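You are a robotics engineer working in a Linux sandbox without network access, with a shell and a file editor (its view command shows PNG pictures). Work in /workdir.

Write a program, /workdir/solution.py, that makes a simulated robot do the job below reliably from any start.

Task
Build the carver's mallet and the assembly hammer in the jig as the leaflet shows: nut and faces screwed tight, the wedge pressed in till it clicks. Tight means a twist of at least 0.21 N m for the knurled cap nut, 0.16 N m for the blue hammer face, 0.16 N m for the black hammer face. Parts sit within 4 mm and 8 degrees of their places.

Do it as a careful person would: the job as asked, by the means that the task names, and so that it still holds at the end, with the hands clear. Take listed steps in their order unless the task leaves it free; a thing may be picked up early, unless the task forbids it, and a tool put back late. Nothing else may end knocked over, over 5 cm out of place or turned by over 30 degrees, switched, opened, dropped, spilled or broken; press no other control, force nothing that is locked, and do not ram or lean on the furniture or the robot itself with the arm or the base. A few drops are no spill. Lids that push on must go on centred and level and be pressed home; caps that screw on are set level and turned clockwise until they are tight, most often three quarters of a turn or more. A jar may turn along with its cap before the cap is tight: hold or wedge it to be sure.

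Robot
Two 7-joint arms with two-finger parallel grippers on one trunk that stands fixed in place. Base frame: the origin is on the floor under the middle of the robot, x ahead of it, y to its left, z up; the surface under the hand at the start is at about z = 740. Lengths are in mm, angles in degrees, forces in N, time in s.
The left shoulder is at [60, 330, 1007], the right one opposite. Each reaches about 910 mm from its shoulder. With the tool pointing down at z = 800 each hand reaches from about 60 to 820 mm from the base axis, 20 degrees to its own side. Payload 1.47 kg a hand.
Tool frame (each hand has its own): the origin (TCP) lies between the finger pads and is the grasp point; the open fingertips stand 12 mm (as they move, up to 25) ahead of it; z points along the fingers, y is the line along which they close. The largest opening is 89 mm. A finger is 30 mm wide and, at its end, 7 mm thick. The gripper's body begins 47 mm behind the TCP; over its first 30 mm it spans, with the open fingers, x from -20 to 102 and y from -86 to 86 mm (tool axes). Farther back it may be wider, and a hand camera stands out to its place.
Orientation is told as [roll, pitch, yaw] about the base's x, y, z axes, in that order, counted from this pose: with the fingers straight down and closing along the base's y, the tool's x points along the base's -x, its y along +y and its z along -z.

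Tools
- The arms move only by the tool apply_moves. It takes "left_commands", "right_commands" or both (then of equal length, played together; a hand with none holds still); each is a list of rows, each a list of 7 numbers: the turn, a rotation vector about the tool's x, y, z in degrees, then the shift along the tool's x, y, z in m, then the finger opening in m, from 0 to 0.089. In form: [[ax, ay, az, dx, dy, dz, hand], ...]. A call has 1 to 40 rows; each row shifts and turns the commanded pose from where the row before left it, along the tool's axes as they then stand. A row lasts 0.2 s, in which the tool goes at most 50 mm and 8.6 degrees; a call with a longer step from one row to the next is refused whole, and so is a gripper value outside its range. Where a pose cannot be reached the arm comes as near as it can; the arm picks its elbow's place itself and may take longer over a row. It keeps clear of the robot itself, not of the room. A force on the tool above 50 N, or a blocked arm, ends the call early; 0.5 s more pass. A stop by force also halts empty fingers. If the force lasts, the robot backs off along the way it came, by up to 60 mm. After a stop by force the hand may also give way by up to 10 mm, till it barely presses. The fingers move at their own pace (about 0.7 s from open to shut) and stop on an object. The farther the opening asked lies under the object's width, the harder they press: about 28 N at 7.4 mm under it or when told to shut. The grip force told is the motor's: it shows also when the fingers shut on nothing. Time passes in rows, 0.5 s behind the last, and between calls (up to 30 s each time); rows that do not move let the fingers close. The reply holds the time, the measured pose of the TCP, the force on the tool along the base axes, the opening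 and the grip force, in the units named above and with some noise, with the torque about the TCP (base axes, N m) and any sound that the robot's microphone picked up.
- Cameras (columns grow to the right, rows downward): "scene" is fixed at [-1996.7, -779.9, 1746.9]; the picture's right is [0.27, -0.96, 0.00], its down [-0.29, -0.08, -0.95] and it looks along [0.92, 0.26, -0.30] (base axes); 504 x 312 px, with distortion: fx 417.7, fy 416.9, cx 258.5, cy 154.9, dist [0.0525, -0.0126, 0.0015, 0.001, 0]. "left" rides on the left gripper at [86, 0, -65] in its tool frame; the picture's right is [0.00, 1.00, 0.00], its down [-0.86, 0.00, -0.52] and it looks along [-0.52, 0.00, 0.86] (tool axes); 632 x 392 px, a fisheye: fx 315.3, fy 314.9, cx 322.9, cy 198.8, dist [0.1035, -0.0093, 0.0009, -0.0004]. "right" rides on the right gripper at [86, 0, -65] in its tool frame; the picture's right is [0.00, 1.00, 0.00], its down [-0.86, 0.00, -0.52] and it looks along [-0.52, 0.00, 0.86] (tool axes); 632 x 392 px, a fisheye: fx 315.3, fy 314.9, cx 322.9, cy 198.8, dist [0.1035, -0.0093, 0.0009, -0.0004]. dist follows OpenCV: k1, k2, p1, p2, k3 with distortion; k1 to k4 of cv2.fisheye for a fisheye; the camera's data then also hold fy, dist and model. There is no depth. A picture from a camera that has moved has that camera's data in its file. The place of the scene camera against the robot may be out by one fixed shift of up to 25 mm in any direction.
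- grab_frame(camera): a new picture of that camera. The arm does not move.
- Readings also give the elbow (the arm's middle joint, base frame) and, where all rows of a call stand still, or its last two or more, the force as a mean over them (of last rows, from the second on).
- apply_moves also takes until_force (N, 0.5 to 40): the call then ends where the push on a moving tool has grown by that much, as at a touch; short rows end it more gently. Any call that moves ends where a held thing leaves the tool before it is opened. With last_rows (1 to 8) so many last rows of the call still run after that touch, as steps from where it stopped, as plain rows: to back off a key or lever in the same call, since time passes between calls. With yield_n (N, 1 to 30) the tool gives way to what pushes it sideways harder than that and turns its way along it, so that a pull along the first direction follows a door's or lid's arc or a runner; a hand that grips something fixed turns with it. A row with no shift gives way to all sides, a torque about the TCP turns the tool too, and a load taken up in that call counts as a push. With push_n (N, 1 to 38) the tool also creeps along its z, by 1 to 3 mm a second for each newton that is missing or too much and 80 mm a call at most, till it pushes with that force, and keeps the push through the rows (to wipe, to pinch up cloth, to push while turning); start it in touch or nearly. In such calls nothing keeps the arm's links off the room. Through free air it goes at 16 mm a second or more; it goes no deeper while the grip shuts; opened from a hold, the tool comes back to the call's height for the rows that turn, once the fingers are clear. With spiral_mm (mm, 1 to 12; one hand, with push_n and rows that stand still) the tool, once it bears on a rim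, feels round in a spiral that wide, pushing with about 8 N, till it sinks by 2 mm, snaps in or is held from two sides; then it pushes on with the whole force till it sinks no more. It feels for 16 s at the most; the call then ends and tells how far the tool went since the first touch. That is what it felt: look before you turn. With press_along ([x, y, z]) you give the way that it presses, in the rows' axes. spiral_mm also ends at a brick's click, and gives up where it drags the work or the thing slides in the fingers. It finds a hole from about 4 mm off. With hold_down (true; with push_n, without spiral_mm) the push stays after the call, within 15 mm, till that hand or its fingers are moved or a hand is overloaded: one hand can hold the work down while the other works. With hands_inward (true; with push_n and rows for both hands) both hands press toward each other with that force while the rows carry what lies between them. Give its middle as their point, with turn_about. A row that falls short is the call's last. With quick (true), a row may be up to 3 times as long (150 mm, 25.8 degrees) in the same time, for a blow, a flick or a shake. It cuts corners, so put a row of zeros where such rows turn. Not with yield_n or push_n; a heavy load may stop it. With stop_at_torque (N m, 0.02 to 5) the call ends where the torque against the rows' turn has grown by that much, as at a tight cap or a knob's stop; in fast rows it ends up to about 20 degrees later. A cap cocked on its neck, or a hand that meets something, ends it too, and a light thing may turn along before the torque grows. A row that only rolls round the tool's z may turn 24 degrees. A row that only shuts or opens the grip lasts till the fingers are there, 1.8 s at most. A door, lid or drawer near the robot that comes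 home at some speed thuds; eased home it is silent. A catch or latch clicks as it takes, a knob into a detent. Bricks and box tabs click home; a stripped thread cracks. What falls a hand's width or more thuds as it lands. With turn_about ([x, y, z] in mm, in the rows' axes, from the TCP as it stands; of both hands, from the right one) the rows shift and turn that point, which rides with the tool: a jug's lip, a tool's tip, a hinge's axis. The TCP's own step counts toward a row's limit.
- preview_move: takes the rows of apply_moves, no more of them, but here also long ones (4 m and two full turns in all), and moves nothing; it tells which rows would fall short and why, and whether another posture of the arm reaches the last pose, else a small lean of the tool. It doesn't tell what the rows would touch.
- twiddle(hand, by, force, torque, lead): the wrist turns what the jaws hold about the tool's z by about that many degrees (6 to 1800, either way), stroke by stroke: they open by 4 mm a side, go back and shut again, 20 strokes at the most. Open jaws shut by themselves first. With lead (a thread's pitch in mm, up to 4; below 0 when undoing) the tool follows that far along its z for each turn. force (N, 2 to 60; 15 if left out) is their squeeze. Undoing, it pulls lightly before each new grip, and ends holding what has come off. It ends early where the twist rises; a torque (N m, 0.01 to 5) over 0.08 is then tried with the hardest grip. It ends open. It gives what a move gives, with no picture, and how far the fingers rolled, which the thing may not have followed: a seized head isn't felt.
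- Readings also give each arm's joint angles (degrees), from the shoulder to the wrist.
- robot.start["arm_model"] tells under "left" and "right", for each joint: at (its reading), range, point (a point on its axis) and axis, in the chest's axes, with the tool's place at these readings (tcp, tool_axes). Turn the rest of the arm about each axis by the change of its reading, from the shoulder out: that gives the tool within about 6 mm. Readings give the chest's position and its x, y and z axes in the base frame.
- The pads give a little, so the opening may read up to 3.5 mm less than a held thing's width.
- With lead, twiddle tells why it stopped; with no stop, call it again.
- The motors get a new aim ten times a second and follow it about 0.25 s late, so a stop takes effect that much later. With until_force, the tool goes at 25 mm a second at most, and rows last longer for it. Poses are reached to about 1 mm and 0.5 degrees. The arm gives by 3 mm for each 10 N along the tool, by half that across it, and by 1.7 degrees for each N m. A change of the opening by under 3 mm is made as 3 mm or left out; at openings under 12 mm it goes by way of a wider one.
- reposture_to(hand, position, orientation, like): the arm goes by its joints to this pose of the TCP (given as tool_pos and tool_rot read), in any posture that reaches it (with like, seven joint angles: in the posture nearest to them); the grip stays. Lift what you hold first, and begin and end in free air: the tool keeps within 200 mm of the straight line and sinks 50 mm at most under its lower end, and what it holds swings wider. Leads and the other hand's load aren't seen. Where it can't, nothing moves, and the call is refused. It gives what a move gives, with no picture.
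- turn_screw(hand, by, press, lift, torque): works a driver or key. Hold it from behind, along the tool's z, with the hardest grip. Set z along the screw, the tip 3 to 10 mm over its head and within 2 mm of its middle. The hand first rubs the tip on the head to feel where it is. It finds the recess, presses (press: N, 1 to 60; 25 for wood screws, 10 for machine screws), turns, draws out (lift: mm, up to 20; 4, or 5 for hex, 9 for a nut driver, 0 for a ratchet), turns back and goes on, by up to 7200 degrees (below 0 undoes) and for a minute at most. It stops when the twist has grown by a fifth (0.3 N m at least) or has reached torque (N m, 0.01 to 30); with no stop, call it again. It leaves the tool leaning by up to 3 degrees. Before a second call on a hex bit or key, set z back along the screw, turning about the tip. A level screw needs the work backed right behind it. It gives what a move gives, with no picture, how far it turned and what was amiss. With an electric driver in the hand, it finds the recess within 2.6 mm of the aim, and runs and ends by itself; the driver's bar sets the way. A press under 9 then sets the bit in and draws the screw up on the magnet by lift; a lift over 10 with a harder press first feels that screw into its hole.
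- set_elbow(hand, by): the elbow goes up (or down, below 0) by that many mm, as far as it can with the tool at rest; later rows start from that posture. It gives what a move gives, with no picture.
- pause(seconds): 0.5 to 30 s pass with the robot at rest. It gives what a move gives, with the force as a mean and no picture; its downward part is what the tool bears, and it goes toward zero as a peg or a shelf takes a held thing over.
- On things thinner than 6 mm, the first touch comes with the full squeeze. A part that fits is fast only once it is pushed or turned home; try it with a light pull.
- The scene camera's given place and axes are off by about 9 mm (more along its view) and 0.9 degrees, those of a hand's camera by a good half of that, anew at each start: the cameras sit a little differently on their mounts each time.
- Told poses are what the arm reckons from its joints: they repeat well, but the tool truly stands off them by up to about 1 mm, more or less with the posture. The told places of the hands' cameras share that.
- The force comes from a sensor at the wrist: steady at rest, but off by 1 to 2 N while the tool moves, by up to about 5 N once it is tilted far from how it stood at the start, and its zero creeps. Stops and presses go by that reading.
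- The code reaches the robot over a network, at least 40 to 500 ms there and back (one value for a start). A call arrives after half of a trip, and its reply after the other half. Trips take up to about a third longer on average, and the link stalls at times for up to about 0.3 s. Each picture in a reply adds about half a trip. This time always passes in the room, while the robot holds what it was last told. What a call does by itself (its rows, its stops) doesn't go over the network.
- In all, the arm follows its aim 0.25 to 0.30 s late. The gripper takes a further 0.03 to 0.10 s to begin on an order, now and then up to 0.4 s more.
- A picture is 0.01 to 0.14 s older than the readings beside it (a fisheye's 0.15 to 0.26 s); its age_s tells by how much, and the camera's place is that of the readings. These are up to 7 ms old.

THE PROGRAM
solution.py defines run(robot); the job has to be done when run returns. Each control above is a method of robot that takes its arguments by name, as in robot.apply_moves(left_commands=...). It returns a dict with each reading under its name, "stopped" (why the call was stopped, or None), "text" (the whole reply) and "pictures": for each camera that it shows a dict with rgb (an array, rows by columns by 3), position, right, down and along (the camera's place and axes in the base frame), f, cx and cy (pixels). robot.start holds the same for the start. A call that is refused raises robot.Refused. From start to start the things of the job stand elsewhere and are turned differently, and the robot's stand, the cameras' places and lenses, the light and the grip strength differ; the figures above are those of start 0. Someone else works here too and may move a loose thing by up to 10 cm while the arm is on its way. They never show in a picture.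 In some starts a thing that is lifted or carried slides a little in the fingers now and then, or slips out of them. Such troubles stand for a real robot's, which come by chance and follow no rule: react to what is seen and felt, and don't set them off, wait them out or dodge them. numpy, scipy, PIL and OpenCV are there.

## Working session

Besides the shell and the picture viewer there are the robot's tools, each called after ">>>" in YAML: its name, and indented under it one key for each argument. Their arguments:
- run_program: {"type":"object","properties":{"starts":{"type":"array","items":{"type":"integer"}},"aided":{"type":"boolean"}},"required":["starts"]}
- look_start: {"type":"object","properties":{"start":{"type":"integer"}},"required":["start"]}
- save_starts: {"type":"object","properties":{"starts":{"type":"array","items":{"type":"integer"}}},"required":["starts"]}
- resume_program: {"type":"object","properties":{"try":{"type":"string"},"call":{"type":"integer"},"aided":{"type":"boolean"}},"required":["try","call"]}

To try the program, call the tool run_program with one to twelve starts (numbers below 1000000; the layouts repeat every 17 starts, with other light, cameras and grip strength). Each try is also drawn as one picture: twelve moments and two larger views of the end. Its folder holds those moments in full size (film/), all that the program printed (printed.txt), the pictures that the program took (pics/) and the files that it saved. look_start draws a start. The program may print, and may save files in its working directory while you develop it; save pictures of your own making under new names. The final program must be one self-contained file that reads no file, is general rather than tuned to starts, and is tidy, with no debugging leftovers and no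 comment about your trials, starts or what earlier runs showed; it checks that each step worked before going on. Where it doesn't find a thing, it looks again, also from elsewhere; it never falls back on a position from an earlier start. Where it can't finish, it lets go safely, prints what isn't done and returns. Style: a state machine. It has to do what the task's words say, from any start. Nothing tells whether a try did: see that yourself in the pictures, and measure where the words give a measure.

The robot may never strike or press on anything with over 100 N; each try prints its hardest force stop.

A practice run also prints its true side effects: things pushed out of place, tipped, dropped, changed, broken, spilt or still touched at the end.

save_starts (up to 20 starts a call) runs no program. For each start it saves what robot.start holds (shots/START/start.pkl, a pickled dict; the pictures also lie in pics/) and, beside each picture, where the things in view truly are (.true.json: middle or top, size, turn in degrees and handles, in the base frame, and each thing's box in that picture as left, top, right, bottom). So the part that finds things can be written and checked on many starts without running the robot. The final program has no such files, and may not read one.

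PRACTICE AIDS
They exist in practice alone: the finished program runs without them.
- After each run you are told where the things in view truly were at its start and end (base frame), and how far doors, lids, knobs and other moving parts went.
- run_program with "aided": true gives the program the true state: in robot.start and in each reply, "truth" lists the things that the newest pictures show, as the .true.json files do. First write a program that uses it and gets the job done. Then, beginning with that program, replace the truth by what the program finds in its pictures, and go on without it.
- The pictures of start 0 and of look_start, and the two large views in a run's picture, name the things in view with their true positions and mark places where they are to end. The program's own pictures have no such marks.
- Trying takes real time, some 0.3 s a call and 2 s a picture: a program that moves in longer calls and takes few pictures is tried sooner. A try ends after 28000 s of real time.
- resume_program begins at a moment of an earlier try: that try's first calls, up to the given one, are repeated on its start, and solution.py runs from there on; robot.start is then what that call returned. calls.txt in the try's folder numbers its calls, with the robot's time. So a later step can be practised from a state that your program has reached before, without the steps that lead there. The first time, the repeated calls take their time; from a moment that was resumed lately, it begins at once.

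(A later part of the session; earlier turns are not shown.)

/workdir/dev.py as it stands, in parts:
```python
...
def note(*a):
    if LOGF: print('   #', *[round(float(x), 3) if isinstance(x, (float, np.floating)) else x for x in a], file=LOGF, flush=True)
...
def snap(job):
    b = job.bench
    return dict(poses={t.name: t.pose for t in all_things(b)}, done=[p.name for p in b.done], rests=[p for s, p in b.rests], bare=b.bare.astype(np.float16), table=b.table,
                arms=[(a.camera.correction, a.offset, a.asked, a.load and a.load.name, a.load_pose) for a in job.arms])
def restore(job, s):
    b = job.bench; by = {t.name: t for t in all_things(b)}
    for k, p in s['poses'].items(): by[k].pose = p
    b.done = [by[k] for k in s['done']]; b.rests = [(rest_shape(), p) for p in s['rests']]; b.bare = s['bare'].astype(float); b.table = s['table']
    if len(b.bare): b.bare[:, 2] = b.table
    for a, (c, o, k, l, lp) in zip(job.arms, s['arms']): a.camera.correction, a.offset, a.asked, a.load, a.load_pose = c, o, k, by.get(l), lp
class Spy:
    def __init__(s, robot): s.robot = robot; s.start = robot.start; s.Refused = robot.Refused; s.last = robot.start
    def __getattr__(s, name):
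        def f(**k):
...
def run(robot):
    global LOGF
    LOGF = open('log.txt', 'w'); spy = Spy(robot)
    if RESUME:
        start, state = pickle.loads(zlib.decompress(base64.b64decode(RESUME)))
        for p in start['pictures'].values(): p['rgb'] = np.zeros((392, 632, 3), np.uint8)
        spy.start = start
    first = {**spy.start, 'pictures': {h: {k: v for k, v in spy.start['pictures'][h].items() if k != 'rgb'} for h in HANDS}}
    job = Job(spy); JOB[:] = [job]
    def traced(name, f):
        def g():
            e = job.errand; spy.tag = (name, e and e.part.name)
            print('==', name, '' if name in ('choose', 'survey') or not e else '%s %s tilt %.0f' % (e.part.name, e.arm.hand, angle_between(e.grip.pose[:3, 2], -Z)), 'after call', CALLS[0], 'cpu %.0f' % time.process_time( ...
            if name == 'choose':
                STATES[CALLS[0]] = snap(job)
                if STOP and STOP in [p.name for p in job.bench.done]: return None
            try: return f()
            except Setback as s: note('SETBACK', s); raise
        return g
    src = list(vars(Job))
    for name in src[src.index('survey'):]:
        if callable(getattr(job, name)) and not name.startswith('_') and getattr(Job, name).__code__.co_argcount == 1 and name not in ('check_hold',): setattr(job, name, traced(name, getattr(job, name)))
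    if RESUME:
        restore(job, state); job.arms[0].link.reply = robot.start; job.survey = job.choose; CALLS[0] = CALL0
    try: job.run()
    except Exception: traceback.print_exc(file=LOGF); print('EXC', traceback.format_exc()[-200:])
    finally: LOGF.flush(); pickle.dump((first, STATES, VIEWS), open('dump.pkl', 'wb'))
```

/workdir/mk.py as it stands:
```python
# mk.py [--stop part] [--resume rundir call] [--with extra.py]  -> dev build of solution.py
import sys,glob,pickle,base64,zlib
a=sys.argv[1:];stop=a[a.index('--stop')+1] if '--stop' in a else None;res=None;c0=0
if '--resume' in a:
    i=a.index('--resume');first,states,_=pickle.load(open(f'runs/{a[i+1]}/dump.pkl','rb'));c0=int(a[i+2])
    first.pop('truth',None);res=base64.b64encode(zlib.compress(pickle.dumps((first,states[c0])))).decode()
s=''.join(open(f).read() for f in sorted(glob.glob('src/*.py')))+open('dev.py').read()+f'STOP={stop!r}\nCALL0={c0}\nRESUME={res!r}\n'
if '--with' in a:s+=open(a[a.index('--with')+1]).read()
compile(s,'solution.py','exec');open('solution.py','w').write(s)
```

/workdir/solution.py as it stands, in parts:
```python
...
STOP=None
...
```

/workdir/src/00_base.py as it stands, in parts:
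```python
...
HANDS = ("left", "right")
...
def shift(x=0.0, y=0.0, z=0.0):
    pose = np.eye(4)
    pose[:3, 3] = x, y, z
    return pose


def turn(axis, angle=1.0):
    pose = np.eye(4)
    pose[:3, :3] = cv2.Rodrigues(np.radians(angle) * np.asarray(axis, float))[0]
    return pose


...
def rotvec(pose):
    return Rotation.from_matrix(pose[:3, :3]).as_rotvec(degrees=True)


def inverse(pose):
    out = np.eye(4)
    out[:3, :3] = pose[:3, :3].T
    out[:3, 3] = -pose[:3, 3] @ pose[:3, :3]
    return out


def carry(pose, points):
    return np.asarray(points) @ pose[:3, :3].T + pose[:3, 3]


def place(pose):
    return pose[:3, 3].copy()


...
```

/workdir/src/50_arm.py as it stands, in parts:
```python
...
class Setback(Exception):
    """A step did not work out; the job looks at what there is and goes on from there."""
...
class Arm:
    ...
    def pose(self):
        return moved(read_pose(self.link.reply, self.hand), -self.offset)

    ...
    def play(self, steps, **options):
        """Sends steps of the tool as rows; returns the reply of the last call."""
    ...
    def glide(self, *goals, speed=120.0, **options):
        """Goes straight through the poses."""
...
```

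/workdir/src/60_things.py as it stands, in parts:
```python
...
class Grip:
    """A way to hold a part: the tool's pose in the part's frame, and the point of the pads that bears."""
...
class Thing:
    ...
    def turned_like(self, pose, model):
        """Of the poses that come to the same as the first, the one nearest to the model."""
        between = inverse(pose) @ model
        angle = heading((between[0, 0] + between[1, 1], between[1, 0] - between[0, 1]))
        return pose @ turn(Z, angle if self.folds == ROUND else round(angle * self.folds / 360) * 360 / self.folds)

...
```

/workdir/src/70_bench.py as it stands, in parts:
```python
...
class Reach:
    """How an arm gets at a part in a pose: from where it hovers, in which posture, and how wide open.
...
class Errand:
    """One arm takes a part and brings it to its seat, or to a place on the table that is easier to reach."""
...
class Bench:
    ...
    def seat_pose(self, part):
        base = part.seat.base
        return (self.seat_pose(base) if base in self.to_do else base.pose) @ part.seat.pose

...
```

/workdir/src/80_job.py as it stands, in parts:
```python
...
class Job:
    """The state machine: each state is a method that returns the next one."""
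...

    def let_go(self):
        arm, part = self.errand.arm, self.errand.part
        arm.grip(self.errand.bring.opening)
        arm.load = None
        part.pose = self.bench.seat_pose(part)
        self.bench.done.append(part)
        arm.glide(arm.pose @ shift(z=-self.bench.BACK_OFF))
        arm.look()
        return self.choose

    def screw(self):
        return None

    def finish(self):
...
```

```bash
cd /workdir && for n in 3 4 12; do echo "--- $n"; grep -E "calibrated" runs/010_start$n/log.txt | cut -c1-200; sed -n '/== bring mallet/,/SETBACK/p' runs/010_start$n/log.txt | cut -c1-200; done; echo; sed -n '/== choose/,/SETBACK/p' runs/010_start0/log.txt | cut -c1-190
```

```text
--- 3
   # calibrated left [620.7    0.41 741.32] [0.02 0.04 0.12] 0.904 [-2.63 -3.34 -7.35  0.19 -0.12  0.06  1.03 -1.26 -1.18]
   # calibrated right [620.01   0.33 740.89] [0.01 0.13 0.05] 0.898 [ 1.82  0.06 -0.5   0.16 -0.38 -0.48  0.24 -1.18 -0.22]
== bring mallet handle left tilt 55 after call 53 cpu 11
54 92.2 repos l   [509.6, 184.4, 922.4] F [0.2, 0.3, -0.9] M [-0.02, 0.03, 0.02] o 27.6 26.1 q [   0   32   17   82    3  100 -158]
54 reposture_to REFUSED it found no way there; nothing moved [ 0. 49.  7. 66. 49. 82. 66.]
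55 95.5 repos l   [581.0, 117.2, 914.6] F [0.3, 0.6, -0.7] M [-0.05, 0.02, 0.03] o 27.6 26.2 q [  0  40  13  74  26  90 -46]
56 98.5 repos l   [675.5, 86.1, 923.1] F [0.0, 0.6, -1.5] M [-0.11, 0.02, 0.01] o 27.6 26.8 q [ 2 49  5 66 51 83 66]
57 99.7 pause l   [675.4, 86.0, 923.4] F [0.1, 0.5, -1.5] M [-0.11, 0.03, 0.0] o 27.6 26.2 
58 pic left view 15
   # in hand [-0.37  0.17 -0.05] [ 0.15  0.25 -0.  ] 0.778
== insert mallet handle left tilt 55 after call 58 cpu 11
59 102.7 apply l 17 {'until_force': 5} [674.5, 86.3, 888.3] F [0.3, 0.9, -0.6] M [-0.08, 0.02, -0.01] o 27.2 26.8 stopped in row 10 (left hand): the force on the tool changed by as much as was asked; 
   # left to go [ 0.03  0.34 38.21]
   # SETBACK the mallet handle does not go in
--- 4
   # calibrated left [569.83  -0.14 741.04] [0.08 0.05 0.09] 0.905 [ 6.    0.61 -6.58  0.06 -0.69 -0.25  1.45 -1.14 -0.21]
   # calibrated right [569.85   0.18 740.91] [-0.06  0.14  0.09] 0.903 [ 1.57 -0.43 -3.27  0.27  0.43  0.4   0.59  0.29 -0.33]
== bring mallet handle left tilt 55 after call 55 cpu 11
56 91.6 repos l   [329.7, 519.9, 1100.1] F [-0.5, 0.1, -1.0] M [-0.01, -0.08, 0.01] o 27.2 25.8 q [-35 -28   0 122   0  86   0]
57 94.0 repos l   [623.7, 84.4, 923.5] F [-0.6, 0.4, -0.1] M [0.04, -0.05, -0.01] o 27.2 26.0 q [ 2 37  5 85 53 78 60]
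58 95.1 pause l   [624.6, 85.6, 923.2] F [-0.9, 0.5, -0.3] M [0.0, -0.06, 0.04] o 27.2 25.6 
59 pic left view 15
   # in hand [-0.18 -0.05  0.6 ] [-0.04 -0.01  0.  ] 0.772
== insert mallet handle left tilt 55 after call 59 cpu 11
60 97.8 apply l 17 {'until_force': 5} [624.2, 85.5, 886.8] F [-0.8, 0.6, 0.2] M [0.09, -0.08, 0.03] o 27.2 26.0 stopped in row 10 (left hand): the force on the tool changed by as much as was asked; th
   # left to go [-0.3  -0.36 37.87]
   # SETBACK the mallet handle does not go in
--- 12
   # calibrated left [ 620.   -100.75  741.45] [-0.03  0.   -0.11] 0.87 [ 1.54 -0.21 -5.92  0.2  -0.15  0.22  1.26 -0.5  -0.43]
   # calibrated right [619.86 -99.9  740.72] [-0.1   0.16  0.07] 0.898 [-7.51  3.99 -7.38  0.06  0.29  0.26  0.74 -0.99  0.27]
== bring mallet handle left tilt 55 after call 54 cpu 10
55 96.7 repos l   [613.6, -62.4, 1118.6] F [-0.6, -0.9, 1.0] M [-0.02, 0.13, 0.05] o 27.3 24.8 q [ 50  31   3  66 -57  79 -89]
56 98.1 repos l   [656.8, -37.7, 923.7] F [-0.4, -1.1, 0.8] M [-0.01, 0.13, 0.09] o 27.3 25.8 q [ 43  41   3  80 -66  63 -70]
57 99.3 pause l   [656.7, -38.1, 924.2] F [-0.5, -1.0, 0.8] M [-0.01, 0.13, 0.08] o 27.3 25.8 
58 pic left view 15
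   # in hand [-0.84  0.    0.13] [-0.02  0.37  0.  ] 0.832
== insert mallet handle left tilt 55 after call 58 cpu 10
59 102.4 apply l 17 {'until_force': 5} [656.0, -39.2, 887.4] F [-1.4, -1.6, 0.5] M [-0.04, 0.2, 0.08] o 27.3 25.6 stopped in row 10 (left hand): the force on the tool changed by as much as was asked; 
   # left to go [ 1.88  0.47 37.38]
   # SETBACK the mallet handle does not go in

== choose  after call 46 cpu 10
== approach cream ring left tilt 25 after call 46 cpu 11
47 76.8 repos r   [328.3, -519.8, 1098.7] F [-0.2, -0.2, 0.0] M [0.05, -0.04, 0.0] o 88.8 0.0 q [-33 -28  -1 122  -1  86   0]
48 79.1 repos l   [722.7, 54.3, 878.9] F [-0.3, -0.4, 0.0] M [0.04, 0.0, 0.05] o 88.8 0.0 q [ 27  39  -3  85 -16  34  36]
49 80.3 repos l   [747.8, 55.2, 823.8] F [0.1, -0.4, 0.0] M [0.03, 0.03, 0.03] o 88.8 0.1 q [ 26  48  -3  78 -15  32  36]
50 81.3 apply l 1  [748.0, 55.4, 824.1] F [-0.2, -0.4, 0.0] M [0.04, -0.01, 0.04] o 72.1 0.2 
51 pic left view 14
   # seen [ 0.58 -0.31  0.  ] 0.724
== take cream ring left tilt 25 after call 51 cpu 11
52 84.5 apply l 12 {'until_force': 6} [748.0, 55.2, 770.3] F [-0.2, -0.4, 0.1] M [0.04, -0.01, 0.03] o 72.1 0.0 
53 85.7 apply l 1  [748.0, 55.2, 770.4] F [-0.2, -0.5, 0.3] M [0.07, 0.0, 0.04] o 49.1 22.9 
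   # load [-0.05  0.03  0.78] [-0.   0.1 -0. ]
54 87.0 apply l 3  [747.7, 55.4, 824.6] F [0.0, -0.3, -0.3] M [0.04, 0.02, 0.04] o 49.1 22.3 
== bring cream ring left tilt 25 after call 54 cpu 11
55 88.0 repos l   [748.6, 56.1, 905.6] F [-0.2, 0.0, -0.2] M [-0.01, 0.0, 0.02] o 49.1 22.4 q [ 25  42  -2  75 -13  41  32]
56 91.4 repos l   [440.0, 38.7, 825.0] F [-0.3, -0.2, 0.1] M [0.03, -0.02, 0.03] o 49.1 22.9 q [ 33  10  -1 135  47  30 -98]
57 92.5 pause l   [440.4, 38.8, 824.9] F [-0.3, -0.1, -0.1] M [0.0, -0.03, 0.03] o 49.1 22.6 
58 pic left view 15
   # in hand [-1.6  -0.13 -1.77] [-0.08  3.08  0.  ] 0.734
== put_down cream ring left tilt 25 after call 58 cpu 11
59 95.9 apply l 12 {'until_force': 3} [440.7, 37.8, 770.4] F [-0.1, 0.2, 0.5] M [-0.04, 0.0, 0.01] o 49.1 22.8 stopped in row 12 (left hand): the force on the tool changed by as much as was 
60 97.2 apply l 1  [440.7, 37.8, 770.4] F [-0.2, 0.2, 0.3] M [-0.02, 0.0, 0.03] o 72.1 0.0 
61 98.4 apply l 3  [440.9, 38.0, 825.1] F [-0.4, 0.0, 0.0] M [-0.01, -0.03, 0.03] o 72.1 0.0 
== choose  after call 61 cpu 11
== approach mallet handle left tilt 55 after call 61 cpu 12
62 101.4 repos l   [555.7, 130.1, 842.1] F [-0.5, -0.4, 0.2] M [0.05, -0.13, -0.02] o 72.1 0.0 q [   9   50   12   66    5   97 -156]
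63 102.4 apply l 1  [555.8, 130.1, 842.2] F [-0.3, -0.2, 0.3] M [0.03, -0.11, 0.0] o 48.9 0.0 
64 pic left view 16
   # seen [0.7 0.2 0. ] 0.882
== take mallet handle left tilt 55 after call 64 cpu 12
65 105.6 apply l 12 {'until_force': 6} [555.9, 131.4, 787.2] F [-0.5, 0.0, 0.2] M [0.01, -0.15, 0.03] o 48.9 0.1 
66 106.6 apply l 1  [555.9, 131.5, 787.3] F [-0.6, 0.1, 0.6] M [0.01, -0.11, 0.01] o 27.3 25.3 
   # load [-0.21 -0.75 -0.13] [-0.45  0.    0.07]
67 107.9 apply l 3  [556.3, 131.1, 841.9] F [-0.5, 0.2, -0.9] M [-0.02, -0.1, 0.03] o 27.3 26.0 
== bring mallet handle left tilt 55 after call 67 cpu 12
67 reposture_to REFUSED it found no way there; nothing moved [ 3. 50.  3. 58. 51. 87. 70.]
68 111.1 repos l   [611.5, 92.4, 885.6] F [0.0, -0.2, -1.0] M [0.0, -0.04, 0.03] o 27.3 25.5 q [  6  50   8  62  28  92 -43]
69 114.1 repos l   [687.6, 84.3, 958.2] F [-0.3, -0.1, -0.6] M [0.02, -0.05, 0.08] o 27.3 25.8 q [ 4 50  2 58 52 88 70]
70 115.2 repos l   [674.6, 36.3, 923.4] F [-0.4, 0.0, -0.8] M [0.0, -0.04, 0.09] o 27.3 25.8 q [ 8 50  3 64 54 80 68]
71 116.3 pause l   [674.8, 36.8, 923.6] F [-0.3, 0.0, -0.8] M [-0.01, -0.03, 0.08] o 27.3 25.8 
72 pic left view 17
   # in hand [ 0.01 -0.35  0.03] [-0.1  -0.13  0.  ] 0.799
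== insert mallet handle left tilt 55 after call 72 cpu 12
73 119.1 apply l 17 {'until_force': 5} [674.9, 36.4, 887.5] F [-0.4, 0.5, -0.9] M [0.09, -0.05, 0.08] o 27.3 26.4 stopped in row 10 (left hand): the force on the tool changed by as much as w
   # left to go [ 0.42 -0.09 37.98]
   # SETBACK the mallet handle does not go in
```

```bash
cd /workdir && python3 - <<'E'
d=open('dev.py').read()
d=d.replace("""for a in job.arms])
def restore""","""for a in job.arms],
                errand=job.errand and (job.errand.part.name, job.errand.arm.hand, vars(job.errand.grip), vars(job.errand.fetch), vars(job.errand.bring), job.errand.to_seat))
def restore""")
d=d.replace("""by.get(l), lp
""","""by.get(l), lp
    if s.get('errand'):
        p, h, g, f, br, ts = s['errand']; job.errand = Errand(by[p], job.arms[HANDS.index(h)], Grip(**g), Reach(**f), Reach(**br), ts)
""")
d=d.replace("""            if name == 'choose':
                STATES[CALLS[0]] = snap(job)
""","""            STATES.setdefault(CALLS[0], {**snap(job), 'state': name})
            if name == 'choose':
""")
d=d.replace("job.survey = job.choose;","job.survey = getattr(job, state.get('state', 'choose'));")
open('dev.py','w').write(d)
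E
cat > x2.py <<'E'
def insert(self):
    arm, part, bring = self.errand.arm, self.errand.part, self.errand.bring
    seat = part.turned_like(self.bench.seat_pose(part), arm.pose @ arm.load_pose)
    def at(rise, x=0, y=0): return seat @ shift(x, y, rise) @ inverse(arm.load_pose)
    def left(t):
        d = inverse(seat) @ arm.pose @ arm.load_pose; note(t, place(d), rotvec(d))
    way = (-arm.load_pose[:3, 2]).tolist()
    def out(x, y):
        arm.glide(arm.pose @ arm.load_pose @ shift(z=50) @ inverse(arm.load_pose), speed=60)
        arm.glide(at(48, x, y)); left('above')
    arm.glide(at(48)); left('above')
    arm.glide(at(-6), speed=25, until_force=12); left('plain 12')
    for x, y in ((1.5, 0), (0, 2.5)):
        out(x, y); arm.glide(at(-6, x, y), speed=25, until_force=10, yield_n=2); left('yield')
    for x, y in ((1.5, 0), (0, 2.5), (-3, -3)):
        out(x, y); arm.play([np.eye(4)] * 2, push_n=8, spiral_mm=5, press_along=way); left('spiral')
    out(1.5, 0); arm.play([np.eye(4)] * 15, push_n=8, press_along=way); left('push')
    out(1.5, 0); arm.play([np.eye(4)] * 15, push_n=8, press_along=way, yield_n=2); left('push yield')
Job.insert = insert
E
grep "== choose" runs/010_start12/log.txt; python3 mk.py --resume 010_start12 $(grep "== choose" runs/010_start12/log.txt | head -1 | awk '{print $5}') --with x2.py
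```

```text
== choose  after call 47 cpu 9
```

>>> resume_program:
  try: "010_start12"
  call: 47

```text
start 12: the program ran to its end; ended at 181 s after 34 calls; force stops 0; side effects: mallet grip is still touched; picture: runs/011_start12/film.png
truly, at the start (base frame, mm): round mallet handle middle [572.0, 75.0, 770.0], turned -79.0 degrees; brass cone middle [750.0, 44.0, 747.0], turned -8.0 degrees; brown head ring middle [613.0, 366.0, 746.0], turned -122.0 degrees; cream head ring middle [790.0, -33.0, 749.0], turned 3.0 degrees; red head ring middle [573.0, 268.0, 745.0], turned -94.0 degrees; yellow head ring middle [597.0, 169.0, 749.0], turned -178.0 degrees; black head ring middle [660.0, 252.0, 745.0], turned -21.0 degrees; orange head ring middle [748.0, 296.0, 748.0], turned 165.0 degrees; brass disc middle [449.0, -81.0, 744.0], turned -36.0 degrees; oval hammer handle middle [604.0, -262.0, 767.0], turned -92.0 degrees; oval steel collar middle [741.0, -461.0, 746.0], turned 7.0 degrees; banded hammer head middle [587.0, -390.0, 762.0], turned 38.0 degrees; knurled cap nut middle [428.0, 186.0, 750.0], turned 52.0 degrees; red wedge middle [787.0, -330.0, 747.0], turned 96.0 degrees; blue hammer face middle [498.0, -524.0, 752.0], turned 173.0 degrees; black hammer face middle [675.0, -359.0, 752.0], turned -88.0 degrees
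truly, at the end (base frame, mm): round mallet handle middle [681.0, -23.0, 896.0], turned -70.0 degrees; brass cone middle [750.0, 44.0, 747.0], turned -8.0 degrees; brown head ring middle [613.0, 366.0, 746.0], turned -122.0 degrees; cream head ring middle [790.0, -33.0, 749.0], turned 3.0 degrees; red head ring middle [573.0, 268.0, 745.0], turned -94.0 degrees; yellow head ring middle [597.0, 169.0, 749.0], turned -178.0 degrees; black head ring middle [660.0, 252.0, 745.0], turned -21.0 degrees; orange head ring middle [748.0, 296.0, 748.0], turned 165.0 degrees; brass disc middle [449.0, -81.0, 744.0], turned -36.0 degrees; oval hammer handle middle [604.0, -262.0, 767.0], turned -92.0 degrees; oval steel collar middle [741.0, -461.0, 746.0], turned 7.0 degrees; banded hammer head middle [587.0, -390.0, 762.0], turned 38.0 degrees; knurled cap nut middle [428.0, 186.0, 750.0], turned 52.0 degrees; red wedge middle [787.0, -330.0, 747.0], turned 96.0 degrees; blue hammer face middle [498.0, -524.0, 752.0], turned 173.0 degrees; black hammer face middle [675.0, -359.0, 752.0], turned -88.0 degrees
```

```bash
cd /workdir && sed -n '/== bring mallet/,$p' runs/011_start12/log.txt | sed 's/the force on the tool changed by as much as was asked.*/FORCE/' | cut -c1-420
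```

```text
== bring mallet handle left tilt 55 after call 54 cpu 1
55 89.8 repos l   [614.5, -62.6, 1118.4] F [-0.6, -1.0, 0.9] M [-0.01, 0.13, 0.08] o 27.3 25.6 q [ 50  31   3  66 -57  79 -88]
56 91.9 repos l   [656.5, -38.8, 924.4] F [-0.9, -1.1, 1.0] M [0.0, 0.12, 0.06] o 27.3 26.1 q [ 43  41   3  80 -66  63 -70]
57 93.1 pause l   [656.5, -38.7, 924.4] F [-0.8, -1.1, 0.9] M [0.0, 0.12, 0.07] o 27.3 25.6 
58 pic left view 1
   # in hand [-0.52 -0.1  -0.31] [-0.09 -0.14  0.  ] 0.809
== insert mallet handle left tilt 55 after call 58 cpu 1
59 94.6 apply l 2  [656.8, -37.9, 897.7] F [-0.3, -1.0, 1.0] M [-0.02, 0.16, 0.08] o 27.3 25.9 
   # above [ 0.14 -0.35 48.34] [-0.13 -0.2   0.06]
60 96.4 apply l 11 {'until_force': 12} [655.9, -38.7, 886.9] F [-0.7, -1.0, 0.8] M [0.0, 0.1, 0.08] o 27.3 25.8 stopped in row 6 (left hand): FORCE
   # plain 12 [ 1.47 -0.2  37.51] [-0.19 -0.3   0.05]
61 99.0 apply l 5  [656.7, -37.3, 936.6] F [-0.5, -1.0, 0.6] M [0.01, 0.1, 0.08] o 27.3 25.5 
62 100.1 apply l 2  [655.3, -40.1, 897.4] F [-0.7, -1.1, 1.1] M [-0.01, 0.14, 0.08] o 27.3 25.7 
   # above [ 2.02  1.21 48.11] [0.1  0.1  0.04]
63 103.3 apply l 11 {'until_force': 10, 'yield_n': 2} [655.2, -38.9, 850.4] F [-1.1, -1.5, 2.3] M [-0.01, 0.09, 0.06] o 27.3 25.8 stopped in row 11 (left hand): FORCE
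   # yield [1.25 0.01 1.14] [0.04 0.2  0.02]
64 105.1 apply l 5  [655.3, -38.3, 899.2] F [-0.7, -1.0, 0.7] M [-0.01, 0.11, 0.07] o 27.3 25.9 
65 106.0 apply l 1  [658.0, -41.0, 898.1] F [-0.6, -1.0, 1.1] M [-0.03, 0.17, 0.08] o 27.3 25.7 
   # above [-0.04  3.21 48.84] [0.04 0.2  0.12]
66 107.6 apply l 11 {'until_force': 10, 'yield_n': 2} [657.4, -40.0, 888.0] F [-0.5, -0.5, 1.0] M [-0.04, 0.16, 0.06] o 27.3 26.0 stopped in row 5 (left hand): FORCE
   # yield [ 0.13  1.77 38.72] [-0.13  0.1   0.06]
67 109.3 apply l 5  [657.9, -40.3, 938.7] F [-0.6, -1.1, 1.0] M [-0.01, 0.14, 0.09] o 27.3 25.9 
68 110.5 apply l 2  [654.7, -39.0, 896.8] F [-0.7, -1.2, 1.1] M [-0.02, 0.16, 0.08] o 27.3 25.9 
   # above [ 1.82 -0.14 47.54] [0.04 0.2  0.02]
69 130.8 apply l 2 {'push_n': 8, 'spiral_mm': 5} [652.1, -37.8, 849.8] F [8.6, -9.6, 7.8] M [-0.25, -0.2, -0.08] o 27.3 25.5 the left tool went since the first touch: [-3.4, 1.2, -0.3]
   # spiral [2.56 0.64 0.73] [ 1.63  0.71 -1.49]
70 132.6 apply l 5  [645.2, -38.8, 859.4] F [18.6, -19.5, -27.1] M [-0.31, 0.6, -0.36] o 28.7 27.7 
71 134.2 apply l 2  [645.8, -41.5, 863.1] F [2.3, -4.5, 1.7] M [-0.21, -0.22, -0.04] o 28.7 28.3 stops so far: 1 stopped in row 2 (left hand): the arm was blocked; the commanded pose is now the measured one
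   # above [13.28 -6.49 13.52] [-2.47 -1.31 -0.77]
72 151.8 apply l 2 {'push_n': 8, 'spiral_mm': 5} [645.7, -45.1, 854.7] F [4.9, -6.7, 6.7] M [-0.27, -0.21, -0.15] o 26.9 25.6 the left tool went since the first touch: [0.1, -3.5, -6.1] stops so far: 1
   # spiral [13.05 -3.98  5.45] [-2.2   0.    3.01]
73 154.0 apply l 5  [644.0, -44.8, 861.0] F [3.8, -4.2, 2.1] M [-0.23, -0.02, -0.09] o 27.3 26.1 stops so far: 2 stopped in row 5 (left hand): the arm was blocked; the commanded pose is now the measured one
74 155.3 apply l 2  [656.6, -32.0, 895.7] F [-0.9, -1.2, 0.9] M [-0.06, 0.14, 0.04] o 26.9 25.6 stops so far: 2
   # above [-2.47 -6.58 46.32] [-0.71 -0.29  0.18]
75 167.3 apply l 2 {'push_n': 8, 'spiral_mm': 5} [651.5, -39.0, 877.5] F [-3.0, -2.4, -1.5] M [-0.04, 0.16, 0.07] o 26.2 25.0 the left tool went since the first touch: [-6.3, -7.0, -8.5] stops so far: 2 stopped in row 2 (left hand): it sank and bears again, or is held from two sides; the commanded pose is now the measured one
   # spiral [ 5.05 -2.06 28.16] [-0.43 -0.09 -1.73]
76 169.0 apply l 5  [652.5, -38.9, 929.4] F [-0.9, -1.0, 0.8] M [0.0, 0.09, 0.05] o 26.2 24.3 stops so far: 2
77 170.1 apply l 2  [656.2, -38.5, 897.5] F [-0.8, -1.3, 0.6] M [0.0, 0.09, 0.09] o 26.2 24.4 stops so far: 2
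   # above [-0.07  0.33 48.3 ] [0.15 0.4  0.15]
78 173.9 apply l 15 {'push_n': 8} [656.0, -37.9, 882.0] F [-1.3, 1.0, 5.8] M [0.22, 0.03, 0.08] o 26.2 24.4 stops so far: 2
   # push [-0.9  -0.45 32.92] [0.09 0.8  0.34]
79 175.7 apply l 5  [656.0, -38.3, 927.4] F [-0.8, -1.0, 0.6] M [0.0, 0.09, 0.06] o 26.2 24.8 stops so far: 2
80 176.8 apply l 2  [655.0, -38.8, 897.4] F [-0.9, -1.0, 0.7] M [0.0, 0.09, 0.06] o 26.2 24.4 stops so far: 2
   # above [ 1.46 -0.08 48.14] [ 0.04  0.2  -0.28]
81 180.5 apply l 15 {'push_n': 8, 'yield_n': 2} [655.3, -38.6, 881.4] F [-1.7, 0.1, 7.3] M [0.19, 0.03, 0.09] o 26.2 24.6 stops so far: 2
   # push yield [ 0.39 -0.16 32.26] [ 0.04  0.6  -0.08]
```

```bash
cd /workdir
python3 - <<'E'
s=open('src/80_job.py').read()
a=s.index("    def insert(self):")
b=s.index("    def let_go(self):")
s=s[:a]+'''    def insert(self):
        arm, part, bring = self.errand.arm, self.errand.part, self.errand.bring
        seat = part.turned_like(self.bench.seat_pose(part), arm.pose @ arm.load_pose)

        def tool(x, y, rise):
            return seat @ shift(x, y, rise) @ inverse(arm.load_pose)

        start, end = (0, 0, part.seat.travel + 8), bring.short or -6
        for attempt in range(8):
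            arm.glide(tool(*start))
            arm.glide(tool(*start[:2], end), speed=25, until_force=8, yield_n=2)
            x, y, left = place(inverse(seat) @ arm.pose @ arm.load_pose)
            note("left to go", np.array([x, y, left]), rotvec(inverse(seat) @ arm.pose @ arm.load_pose))
            if part.seat.twist:
                return self.screw
            if left < bring.short + 4:
                return self.let_go
            start = (x, y, left + 3) if attempt < 2 else carry(turn(Z, 60 * attempt), (1.5, 0, left + 3))
        raise Setback(f"the {part.name} does not go in")

'''+s[b:]
s=s.replace('''    def screw(self):
        return None
''','''    def screw(self):
        return self.let_go
''')
open('src/80_job.py','w').write(s)
E
python3 mk.py
cat > lg.sh <<'E'
#!/bin/bash
# lg.sh rundir from-regex [to-regex] [width]
sed -n "/$2/,/${3:-ZZZZ}/p" runs/$1/log.txt | sed -E "s/\((left|right) hand\): the force on the tool changed by as much as was asked.*/FORCE/; s/; the commanded pose.*//; s/'//g; s/ +/ /g; s/until_force/uf/; s/stopped in row/STOP/" | cut -c1-${4:-170}
E
chmod +x lg.sh
```

```text
(no output)
```

>>> run_program:
  starts: [3,4,7,12]
  aided: true

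```text
start 3: the program ran to its end; ended at 537 s after 346 calls; force stops 0; side effects: hammer blue on the floor; picture: runs/012_start3/film.png
truly, at the start (base frame, mm): round mallet handle middle [528.0, 186.0, 770.0], turned -85.0 degrees; brass cone middle [463.0, 471.0, 747.0], turned -102.0 degrees; brown head ring middle [636.0, 318.0, 746.0], turned -3.0 degrees; cream head ring middle [740.0, 354.0, 749.0], turned 68.0 degrees; red head ring middle [687.0, 490.0, 745.0], turned -147.0 degrees; yellow head ring middle [552.0, 376.0, 749.0], turned -16.0 degrees; black head ring middle [711.0, 186.0, 745.0], turned -80.0 degrees; orange head ring middle [477.0, 289.0, 748.0], turned -73.0 degrees; brass disc middle [402.0, 86.0, 744.0], turned -17.0 degrees; oval hammer handle middle [625.0, -182.0, 767.0], turned -103.0 degrees; oval steel collar middle [471.0, 72.0, 746.0], turned -121.0 degrees; banded hammer head middle [565.0, -338.0, 762.0], turned 21.0 degrees; knurled cap nut middle [438.0, -72.0, 750.0], turned -59.0 degrees; red wedge middle [462.0, -206.0, 747.0], turned -14.0 degrees; blue hammer face middle [815.0, -129.0, 752.0], turned 21.0 degrees; black hammer face middle [793.0, -213.0, 752.0], turned -121.0 degrees
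truly, at the end (base frame, mm): round mallet handle middle [670.0, 70.0, 869.0], turned 157.0 degrees; brass cone middle [670.0, 71.0, 877.0], turned -86.0 degrees; brown head ring middle [670.0, 71.0, 890.0], turned -33.0 degrees; orange head ring middle [670.0, 70.0, 959.0], turned -43.0 degrees; brass disc middle [670.0, 70.0, 971.0], turned -62.0 degrees; oval hammer handle middle [576.0, -64.0, 871.0], turned -88.0 degrees; oval steel collar middle [576.0, -60.0, 938.0], turned -90.0 degrees; banded hammer head middle [576.0, -58.0, 966.0], turned -95.0 degrees; knurled cap nut middle [670.0, 70.0, 993.0], turned 16.0 degrees; blue hammer face middle [-404.0, -344.0, 23.0], turned -13.0 degrees; black hammer face middle [575.0, 4.0, 962.0], turned 15.0 degrees; slotted block middle [470.0, -300.0, 752.0], turned -90.0 degrees

start 4: the program ran to its end; ended at 518 s after 355 calls; force stops 0; side effects: hammer blue on the floor; picture: runs/012_start4/film.png
truly, at the start (base frame, mm): round mallet handle middle [522.0, 180.0, 770.0], turned -91.0 degrees; brass cone middle [463.0, 363.0, 747.0], turned -113.0 degrees; brown head ring middle [362.0, 159.0, 746.0], turned 15.0 degrees; cream head ring middle [559.0, 506.0, 749.0], turned -112.0 degrees; red head ring middle [688.0, 197.0, 745.0], turned 68.0 degrees; yellow head ring middle [574.0, 289.0, 749.0], turned 59.0 degrees; black head ring middle [736.0, -8.0, 745.0], turned -11.0 degrees; orange head ring middle [347.0, 281.0, 748.0], turned -4.0 degrees; brass disc middle [372.0, 11.0, 744.0], turned -16.0 degrees; oval hammer handle middle [552.0, -185.0, 767.0], turned -81.0 degrees; oval steel collar middle [388.0, -87.0, 746.0], turned -135.0 degrees; banded hammer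 head middle [521.0, -367.0, 762.0], turned 12.0 degrees; knurled cap nut middle [421.0, 75.0, 750.0], turned 94.0 degrees; red wedge middle [717.0, -116.0, 747.0], turned 115.0 degrees; blue hammer face middle [425.0, -398.0, 752.0], turned -132.0 degrees; black hammer face middle [743.0, -281.0, 752.0], turned -128.0 degrees
truly, at the end (base frame, mm): round mallet handle middle [620.0, 70.0, 869.0], turned 155.0 degrees; brass cone middle [619.0, 71.0, 877.0], turned 96.0 degrees; brown head ring middle [619.0, 70.0, 890.0], turned -45.0 degrees; cream head ring middle [620.0, 70.0, 905.0], turned -142.0 degrees; red head ring middle [620.0, 71.0, 919.0], turned 53.0 degrees; yellow head ring middle [620.0, 71.0, 933.0], turned 59.0 degrees; black head ring middle [620.0, 70.0, 946.0], turned 49.0 degrees; orange head ring middle [620.0, 71.0, 959.0], turned 56.0 degrees; brass disc middle [620.0, 70.0, 971.0], turned 59.0 degrees; oval hammer handle middle [526.0, -64.0, 871.0], turned -88.0 degrees; oval steel collar middle [526.0, -59.0, 938.0], turned 91.0 degrees; banded hammer head middle [526.0, -57.0, 966.0], turned -95.0 degrees; knurled cap nut middle [620.0, 70.0, 993.0], turned -175.0 degrees; red wedge middle [526.0, -56.0, 988.0], turned 94.0 degrees; blue hammer face middle [190.0, -1579.0, 23.0], turned -95.0 degrees; black hammer face middle [525.0, 4.0, 962.0], turned 6.0 degrees

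start 7: the program ran to its end; ended at 241 s after 152 calls; force stops 0; side effects: none; picture: runs/012_start7/film.png
truly, at the start (base frame, mm): round mallet handle middle [384.0, 129.0, 770.0], turned -87.0 degrees; brass cone middle [332.0, 268.0, 747.0], turned 164.0 degrees; brown head ring middle [364.0, 453.0, 746.0], turned 4.0 degrees; cream head ring middle [672.0, 32.0, 749.0], turned -109.0 degrees; red head ring middle [256.0, 263.0, 745.0], turned -110.0 degrees; yellow head ring middle [620.0, 118.0, 749.0], turned 158.0 degrees; black head ring middle [457.0, 239.0, 745.0], turned -74.0 degrees; orange head ring middle [535.0, 356.0, 748.0], turned -15.0 degrees; brass disc middle [321.0, 46.0, 744.0], turned 77.0 degrees; oval hammer handle middle [433.0, -214.0, 767.0], turned -92.0 degrees; oval steel collar middle [277.0, -276.0, 746.0], turned 22.0 degrees; banded hammer head middle [437.0, -359.0, 762.0], turned 30.0 degrees; knurled cap nut middle [314.0, -40.0, 750.0], turned -115.0 degrees; red wedge middle [358.0, -290.0, 747.0], turned 59.0 degrees; blue hammer face middle [532.0, -470.0, 752.0], turned 96.0 degrees; black hammer face middle [564.0, -280.0, 752.0], turned -90.0 degrees
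truly, at the end (base frame, mm): round mallet handle middle [520.0, 20.0, 869.0], turned 141.0 degrees; cream head ring middle [520.0, 20.0, 905.0], turned 175.0 degrees; red head ring middle [338.0, 229.0, 745.0], turned -110.0 degrees; yellow head ring middle [620.0, 118.0, 749.0], turned 158.0 degrees; black head ring middle [457.0, 239.0, 745.0], turned -74.0 degrees; orange head ring middle [535.0, 356.0, 748.0], turned -15.0 degrees; brass disc middle [321.0, 46.0, 744.0], turned 77.0 degrees; oval hammer handle middle [425.0, -119.0, 870.0], turned 92.0 degrees; oval steel collar middle [277.0, -276.0, 746.0], turned 22.0 degrees; banded hammer head middle [437.0, -359.0, 762.0], turned 30.0 degrees; knurled cap nut middle [314.0, -40.0, 750.0], turned -115.0 degrees; red wedge middle [358.0, -290.0, 747.0], turned 59.0 degrees; blue hammer face middle [532.0, -470.0, 752.0], turned 96.0 degrees; black hammer face middle [564.0, -280.0, 752.0], turned -90.0 degrees; mallet rest middle [369.0, 127.0, 754.0], turned -86.0 degrees
EXC d()
    ~~~~~~~~~~~~~~~^^
  File "solution.py", line 1460, in check_hold
    raise Setback(f"the {self.errand.part.name} is not in the fingers")
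<run_path>.Setback: the red ring is not in the fingers

start 12: the program ran to its end; ended at 445 s after 280 calls; force stops 0; side effects: none; picture: runs/012_start12/film.png
truly, at the start (base frame, mm): round mallet handle middle [572.0, 75.0, 770.0], turned -79.0 degrees; brass cone middle [750.0, 44.0, 747.0], turned -8.0 degrees; brown head ring middle [613.0, 366.0, 746.0], turned -122.0 degrees; cream head ring middle [790.0, -33.0, 749.0], turned 3.0 degrees; red head ring middle [573.0, 268.0, 745.0], turned -94.0 degrees; yellow head ring middle [597.0, 169.0, 749.0], turned -178.0 degrees; black head ring middle [660.0, 252.0, 745.0], turned -21.0 degrees; orange head ring middle [748.0, 296.0, 748.0], turned 165.0 degrees; brass disc middle [449.0, -81.0, 744.0], turned -36.0 degrees; oval hammer handle middle [604.0, -262.0, 767.0], turned -92.0 degrees; oval steel collar middle [741.0, -461.0, 746.0], turned 7.0 degrees; banded hammer head middle [587.0, -390.0, 762.0], turned 38.0 degrees; knurled cap nut middle [428.0, 186.0, 750.0], turned 52.0 degrees; red wedge middle [787.0, -330.0, 747.0], turned 96.0 degrees; blue hammer face middle [498.0, -524.0, 752.0], turned 173.0 degrees; black hammer face middle [675.0, -359.0, 752.0], turned -88.0 degrees
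truly, at the end (base frame, mm): round mallet handle middle [670.0, -30.0, 869.0], turned -70.0 degrees; orange head ring middle [671.0, -30.0, 959.0], turned 136.0 degrees; brass disc middle [671.0, -29.0, 971.0], turned -20.0 degrees; oval hammer handle middle [575.0, -169.0, 870.0], turned -88.0 degrees; oval steel collar middle [575.0, -170.0, 938.0], turned 90.0 degrees; banded hammer head middle [575.0, -170.0, 966.0], turned 170.0 degrees; knurled cap nut middle [670.0, -30.0, 993.0], turned -8.0 degrees; red wedge middle [871.0, -343.0, 747.0], turned 97.0 degrees; blue hammer face middle [498.0, -524.0, 752.0], turned 173.0 degrees; black hammer face middle [675.0, -359.0, 752.0], turned -88.0 degrees; hammer rest middle [596.0, -262.0, 753.0], turned -92.0 degrees; slotted block middle [470.0, -400.0, 752.0], turned -90.0 degrees
EXC hold()
    ~~~~~~~~~~~~~~~^^
  File "solution.py", line 1460, in check_hold
    raise Setback(f"the {self.errand.part.name} is not in the fingers")
<run_path>.Setback: the wedge is not in the fingers
```

```bash
cd /workdir && cat > sm.sh <<'E'
#!/bin/bash
# one line per errand
awk '/^== approach/{printf "\n%s %s %s %s:", $3,$4,$5,$(NF-5)} /^   #/{sub(/^   # /,""); gsub(/ +/," "); printf " | %s", $0} /REFUSED/{printf " REF"} /sound|heard/{printf " SOUND"}' runs/$1/log.txt | cut -c1-${2:-330}; echo
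E
chmod +x sm.sh; for n in 3 12; do ./sm.sh 012_start$n | tail -n +2; done; ./sm.sh 012_start4 | tail -n 6; ./sm.sh 012_start7 | tail -n 2
```

```text
mallet handle left 55: | seen [-0.23 -0.09 0. ] 0.886 | load [ 0.46 -0.24 -0.07] [ 0.04 -0.2 -0.05] REF | in hand [-1.08 0.18 0.07] [ 0.12 0.61 -0. ] 0.781 | left to go [ 0.76 -0.36 38.07] [ 0.14 0.05 -0.03] | left to go [ 0.61 -0.41 37.83] [ 0.08 0.25 -0.05] | left to go [ 0.13 -1.22 39.83] [-0.09 0.25 -0.1 ] | left to go [0.53
hammer handle right 65: | seen [0.34 0.45 0. ] 0.812 | load [-0.38 0.31 0.48] [ 0.06 -0.3 0.08] | in hand [-2.82 -0.14 0.32] [ 0.07 1.65 -0. ] 0.95 | left to go [-2.11 -0.93 0.97] [-0.11 0.2 -0.46]
brass cone left 45: | seen [-0.66 0. 0. ] 0.85 | load [ 0.27 -0.02 -0.08] [ 0.28 -0.1 -0.28] REF | in hand [-0.14 0.08 -0.16] [0.11 0.06 0. ] 0.88 | left to go [ 0.65 -0.66 1.85] [ 0.05 -0.39 -0.1 ]
brown ring left 45: | seen [-0.73 0.31 0. ] 0.787 | load [-0.05 -0.72 -0.31] [-0.16 -0.2 -0.14] | in hand [0.6 0.08 0.7 ] [ 0.06 -0.05 -0. ] 0.819 | left to go [2.44 0.65 1.96] [-0.14 -0.47 -0. ]
cream ring left 45: | seen [-0.78 0.23 0. ] 0.888 | load [ 0.15 -0.43 0.46] [-0.03 0.1 -0.07] | in hand [ 0.09 -0.02 -0.67] [-0.2 -0.92 -0. ] 0.772 | left to go [ 0.93 -0.73 1.67] [ 0. -0.57 0.14]
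red ring left 45: | seen [-0.64 0.1 0. ] 0.854 | load [ 0.29 -0.17 0.07] [ 0.13 -0.2 0.07] | in hand [-0.18 0.02 -1.17] [0.01 0.23 0. ] 0.889 | left to go [1.62 0.05 1.87] [-0.14 -0.57 0.15]
yellow ring left 45: | seen [-0.5 0.06 0. ] 0.866 | load [0.21 0.08 0.05] [-0. -0.1 0. ] REF | in hand [ 0.03 0.13 -0.46] [-0.18 -0.99 0. ] 0.789 | left to go [ 1.23 -0.36 1.86] [ 0.14 -0.57 -0.03]
black ring left 45: | seen [-0.3 0.12 0. ] 0.823 | load [-0.21 0.14 -0.02] [-0.06 0.3 -0.14] | in hand [ 0.11 0.07 -0.8 ] [-0.02 -0.26 -0. ] 0.87 | left to go [ 1.05 -0.07 1.27] [ 0.35 -0.77 -0.06]
orange ring left 45: | seen [-0.48 0.22 0. ] 0.843 | load [ 0.2 -0.19 0.07] [ 0.16 -0.1 0.14] REF | in hand [ 0.29 -0.03 -0.36] [ 0.2 -0.56 0. ] 0.798 | left to go [ 1.12 -0.42 1.66] [ 0. -0.57 -0.03]
brass disc left 45: | seen [-0.03 0.46 0. ] 0.404 | load [ 0.25 0.07 -0.11] [-0.09 0.1 -0.21] REF REF | in hand [ 0.31 -0.09 -1.65] [-0.09 1.29 0. ] 0.742 | left to go [0.44 0.85 1.16] [ 0.21 -0.47 -0.15]
cap nut left 25: | seen [ 0.1 -0.02 0. ] 0.784 | load [-0.61 -0.21 0.82] [ 0.13 0.3 -0.27] | in hand [ 0.36 0.26 -0.67] [ 0.22 -2.09 0. ] 0.758 | left to go [ 0.18 -1.44 9.11] [-0.21 -0.2 -0.13]
collar right tilt 45: | seen [-0.27 0.11 0. ] 0.79 | load [-0.31 0.1 0.96] [ 0.1 -0.1 -0.1] REF | in hand [ 0.41 -0.12 1.42] [-0. 0.17 -0.34] 0.721 | left to go [ 1.1 -0.3 0.72] [ 0.23 0.04 -0.1 ]
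hammer head right 0: | seen [-0.01 0.55 0. ] 0.773 | load [-0.33 0.05 -0.08] [-0.1 0.1 -0.09] | in hand [ 0.21 -0.21 -0.23] [-0.18 0.11 0.06] 0.712 | left to go [0.39 0.66 1.09] [ 0.03 0.2 -0.24]
wedge right tilt 45: | seen [-0.2 0.5 0. ] 0.857 | load [ 0.33 -0.25 0.71] [-0.08 0.1 0.08] REF REF REF REF | in hand [-0.05 -0.25 0.1 ] [ 0.07 -1.02 -0.11] 0.84 | left to go [ 0.32 -0.24 10.66] [-0.03 -0.1 -0.14]
black face right 45: | seen [-0.21 0.02 0. ] 0.952 | load [-0.36 0.14 0.11] [ 0.07 -0.4 -0.07] | in hand [ 0.43 -0.1 -2.07] [ 0.02 -0.79 0. ] 0.866 | left to go [-1.71 0.04 -4.07] [0.15 0.25 0.2 ]
blue face right 25: | seen [ 0.59 -0.14 0. ] 0.881 | load [ 0.06 -0.51 0.23] [-0.16 -0. -0.09] | in hand [-0.34 -0.27 -0.84] [-0.02 -0.62 -0. ] 0.828 | left to go [-0.28 0.48 -4.92] [-0.02 0.26 0. ] SOUND

mallet handle left 55: | seen [-0.59 0.06 0. ] 0.845 | load [-0.34 0.46 0.15] [ 0.23 0. -0.05] | in hand [-0.76 0.12 0.1 ] [ 0.04 -0.06 -0. ] 0.8 | left to go [ 1.89 -0.03 37.32] [-0.28 -0.38 0.14] | left to go [1.39 0.9 0.27] [0.29 0.52 0.12]
hammer handle right 55: | seen [-0.06 0.76 0. ] 0.837 | load [ 0.26 0.04 -0.39] [-0.26 0. 0.37] REF REF | in hand [-2.08 -0.91 -0.89] [-0.38 1.2 0.03] 0.928 | left to go [-2.38 -0.64 0.74] [-0.05 0.6 0. ]
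brass cone left 45: | seen [0.46 0.66 0. ] 0.869 | load [0.76 0.16 0.33] [ 0.37 -0.1 -0.07] | in hand [-0.27 0.02 -0.28] [ 0.1 -0.06 0. ] 0.838 | left to go [ 0.87 -0.17 2.22] [-0.18 -0.67 -0.04]
brown ring left 45: | seen [-0.41 0.25 0. ] 0.823 | load [-0.15 0.3 0.35] [-0.19 0.4 -0.21] | in hand [ 0.52 -0.01 0.89] [ 0.04 -0.12 -0. ] 0.769 | left to go [1.92 0.08 1.81] [-0.05 -0.57 0.03]
cream ring left 45: | seen [-0.27 0.36 0. ] 0.875 | load [-0.48 0.63 0.32] [-0.07 0. 0.07] | in hand [-0.03 0.05 0.16] [-0.23 0.13 -0. ] 0.754 | left to go [ 1.37 -0.33 1.72] [-0.25 -0.77 -0.03]
red ring left 45: | seen [-0.83 -0.01 0. ] 0.867 | load [-0.32 -0.51 0.66] [-0.09 0.2 -0.21] | in hand [ 0.34 -0.03 -1.21] [ 0.02 0.2 -0. ] 0.865 | left to go [2.14 0.64 1.82] [ 0.03 -0.77 0.04]
yellow ring left 45: | seen [-0.3 0.08 0. ] 0.861 | load [-0.3 -0.46 -0.12] [ 0.09 -0.1 0.21] | in hand [ 0.28 -0.01 -0.13] [-0.34 -0.91 -0. ] 0.771 | left to go [1.46 0.17 1.91] [-0.04 -0.77 -0.04]
black ring left 45: | seen [-0.34 -0.03 0. ] 0.79 | load [0.12 0.58 0.09] [-0.07 0. 0.07] | in hand [-0.59 0.02 -0.95] [-0.01 0.61 0. ] 0.844 | left to go [1.29 0.25 1.76] [-0.05 -0.17 -0.07]
orange ring left 45: | seen [-0.69 -0.15 0. ] 0.895 | load [-0.25 -0.04 0.96] [ 0.16 -0.2 0.14] | in hand [ 0.59 -0.05 0.06] [ 0.06 -1.84 -0. ] 0.813 | left to go [ 1.26 -0.25 1.59] [-0.26 -0.47 -0.06]
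brass disc left 45: | seen [-0.85 0.13 0. ] 0.449 | load [-0.45 0.13 -0.05] [0.2 0.1 0. ] | in hand [ 0.09 -0.05 -2.12] [-0.01 1.87 0. ] 0.717 | left to go [0.47 0.09 1.49] [-0.05 -0.57 -0.06]
cap nut left 25: | seen [-1.2 -1.06 0. ] 0.705 | load [0.5 0.04 0.28] [-0.13 0.1 0.27] | in hand [ 0.52 0.13 -0.11] [ 0.11 -1.67 0. ] 0.697 | left to go [-0.14 -1.11 8.95] [-0.19 -0.31 -0.07]
collar right tilt 45: | seen [0.2 0.06 0. ] 0.844 | load [ 0.19 -0.24 -0.05] [-0.31 -0.1 0.21] | in hand [ 0.04 -0.21 0.25] [-0.85 0.1 -0.07] 0.761 | left to go [0.99 0.26 1.07] [ 0.15 -0.17 -0.07]
hammer head right 0: | seen [0.02 0.53 0. ] 0.782 | load [-0.09 0.17 0.16] [ 0.3 0.3 -0.09] | in hand [ 0.06 -0.1 0.14] [-0.05 0.33 0.12] 0.698 | left to go [ 0.82 -0.13 0.86] [-0.15 -0.3 -0.3 ]
wedge right tilt 120: | seen [0.57 0.48 0. ] 0.841 | SETBACK the wedge is not in the fingers

collar right tilt 45: | seen [ 0.26 -0.59 0. ] 0.733 | load [-0.41 0.37 -0.13] [ 0.01 -0.3 0.19] | in hand [-0.08 0.07 -0.22] [-0.02 0.14 -0.06] 0.8 | left to go [2. 0.81 0.74] [ 0.07 -0.42 0.01]
hammer head right 0: | seen [-0.12 0.4 0. ] 0.768 | load [-0.32 -0.47 -0.08] [-0. -0.1 0.16] | in hand [ 0.09 -0.22 0.04] [-0.33 -0.02 -0.06] 0.712 | left to go [1.38 1. 1.01] [-0.1 0.08 0.34]
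wedge right tilt 90: | seen [0.84 1.14 0. ] 0.834 | load [-0.41 -0.11 0.48] [0.3 0.1 0.17] | in hand [ 1.47 -0.08 -1.45] [-0.11 0.57 0.01] 0.893 | left to go [ 0.76 0.44 10.53] [-0.03 0.18 -0.06]
black face right 45: | seen [-0.23 -0.34 0. ] 0.966 | load [-0.28 0.29 0.75] [-0.07 0.1 0.07] REF REF | in hand [ 0.7 -0.07 -1.93] [-0. -0.87 -0. ] 0.802 | left to go [-2.17 0.23 -3.64] [ 0.17 -0.3 -0.12]
blue face right 0: REF | seen [ 0.54 -0.99 0. ] 0.862 | load [-0.13 -0.2 0.05] [0.3 0.3 0.1] | in hand [-0.2 -0.07 -0.39] [ 0.07 -0.75 0. ] 0.824 | left to go [-0.06 -0.59 -4.8 ] [ 0.17 -0.05 -0. ] SOUND SOUND

red ring right 45: | seen [-0.75 -0.24 0. ] 0.74 | SETBACK the red ring is not in the fingers
```

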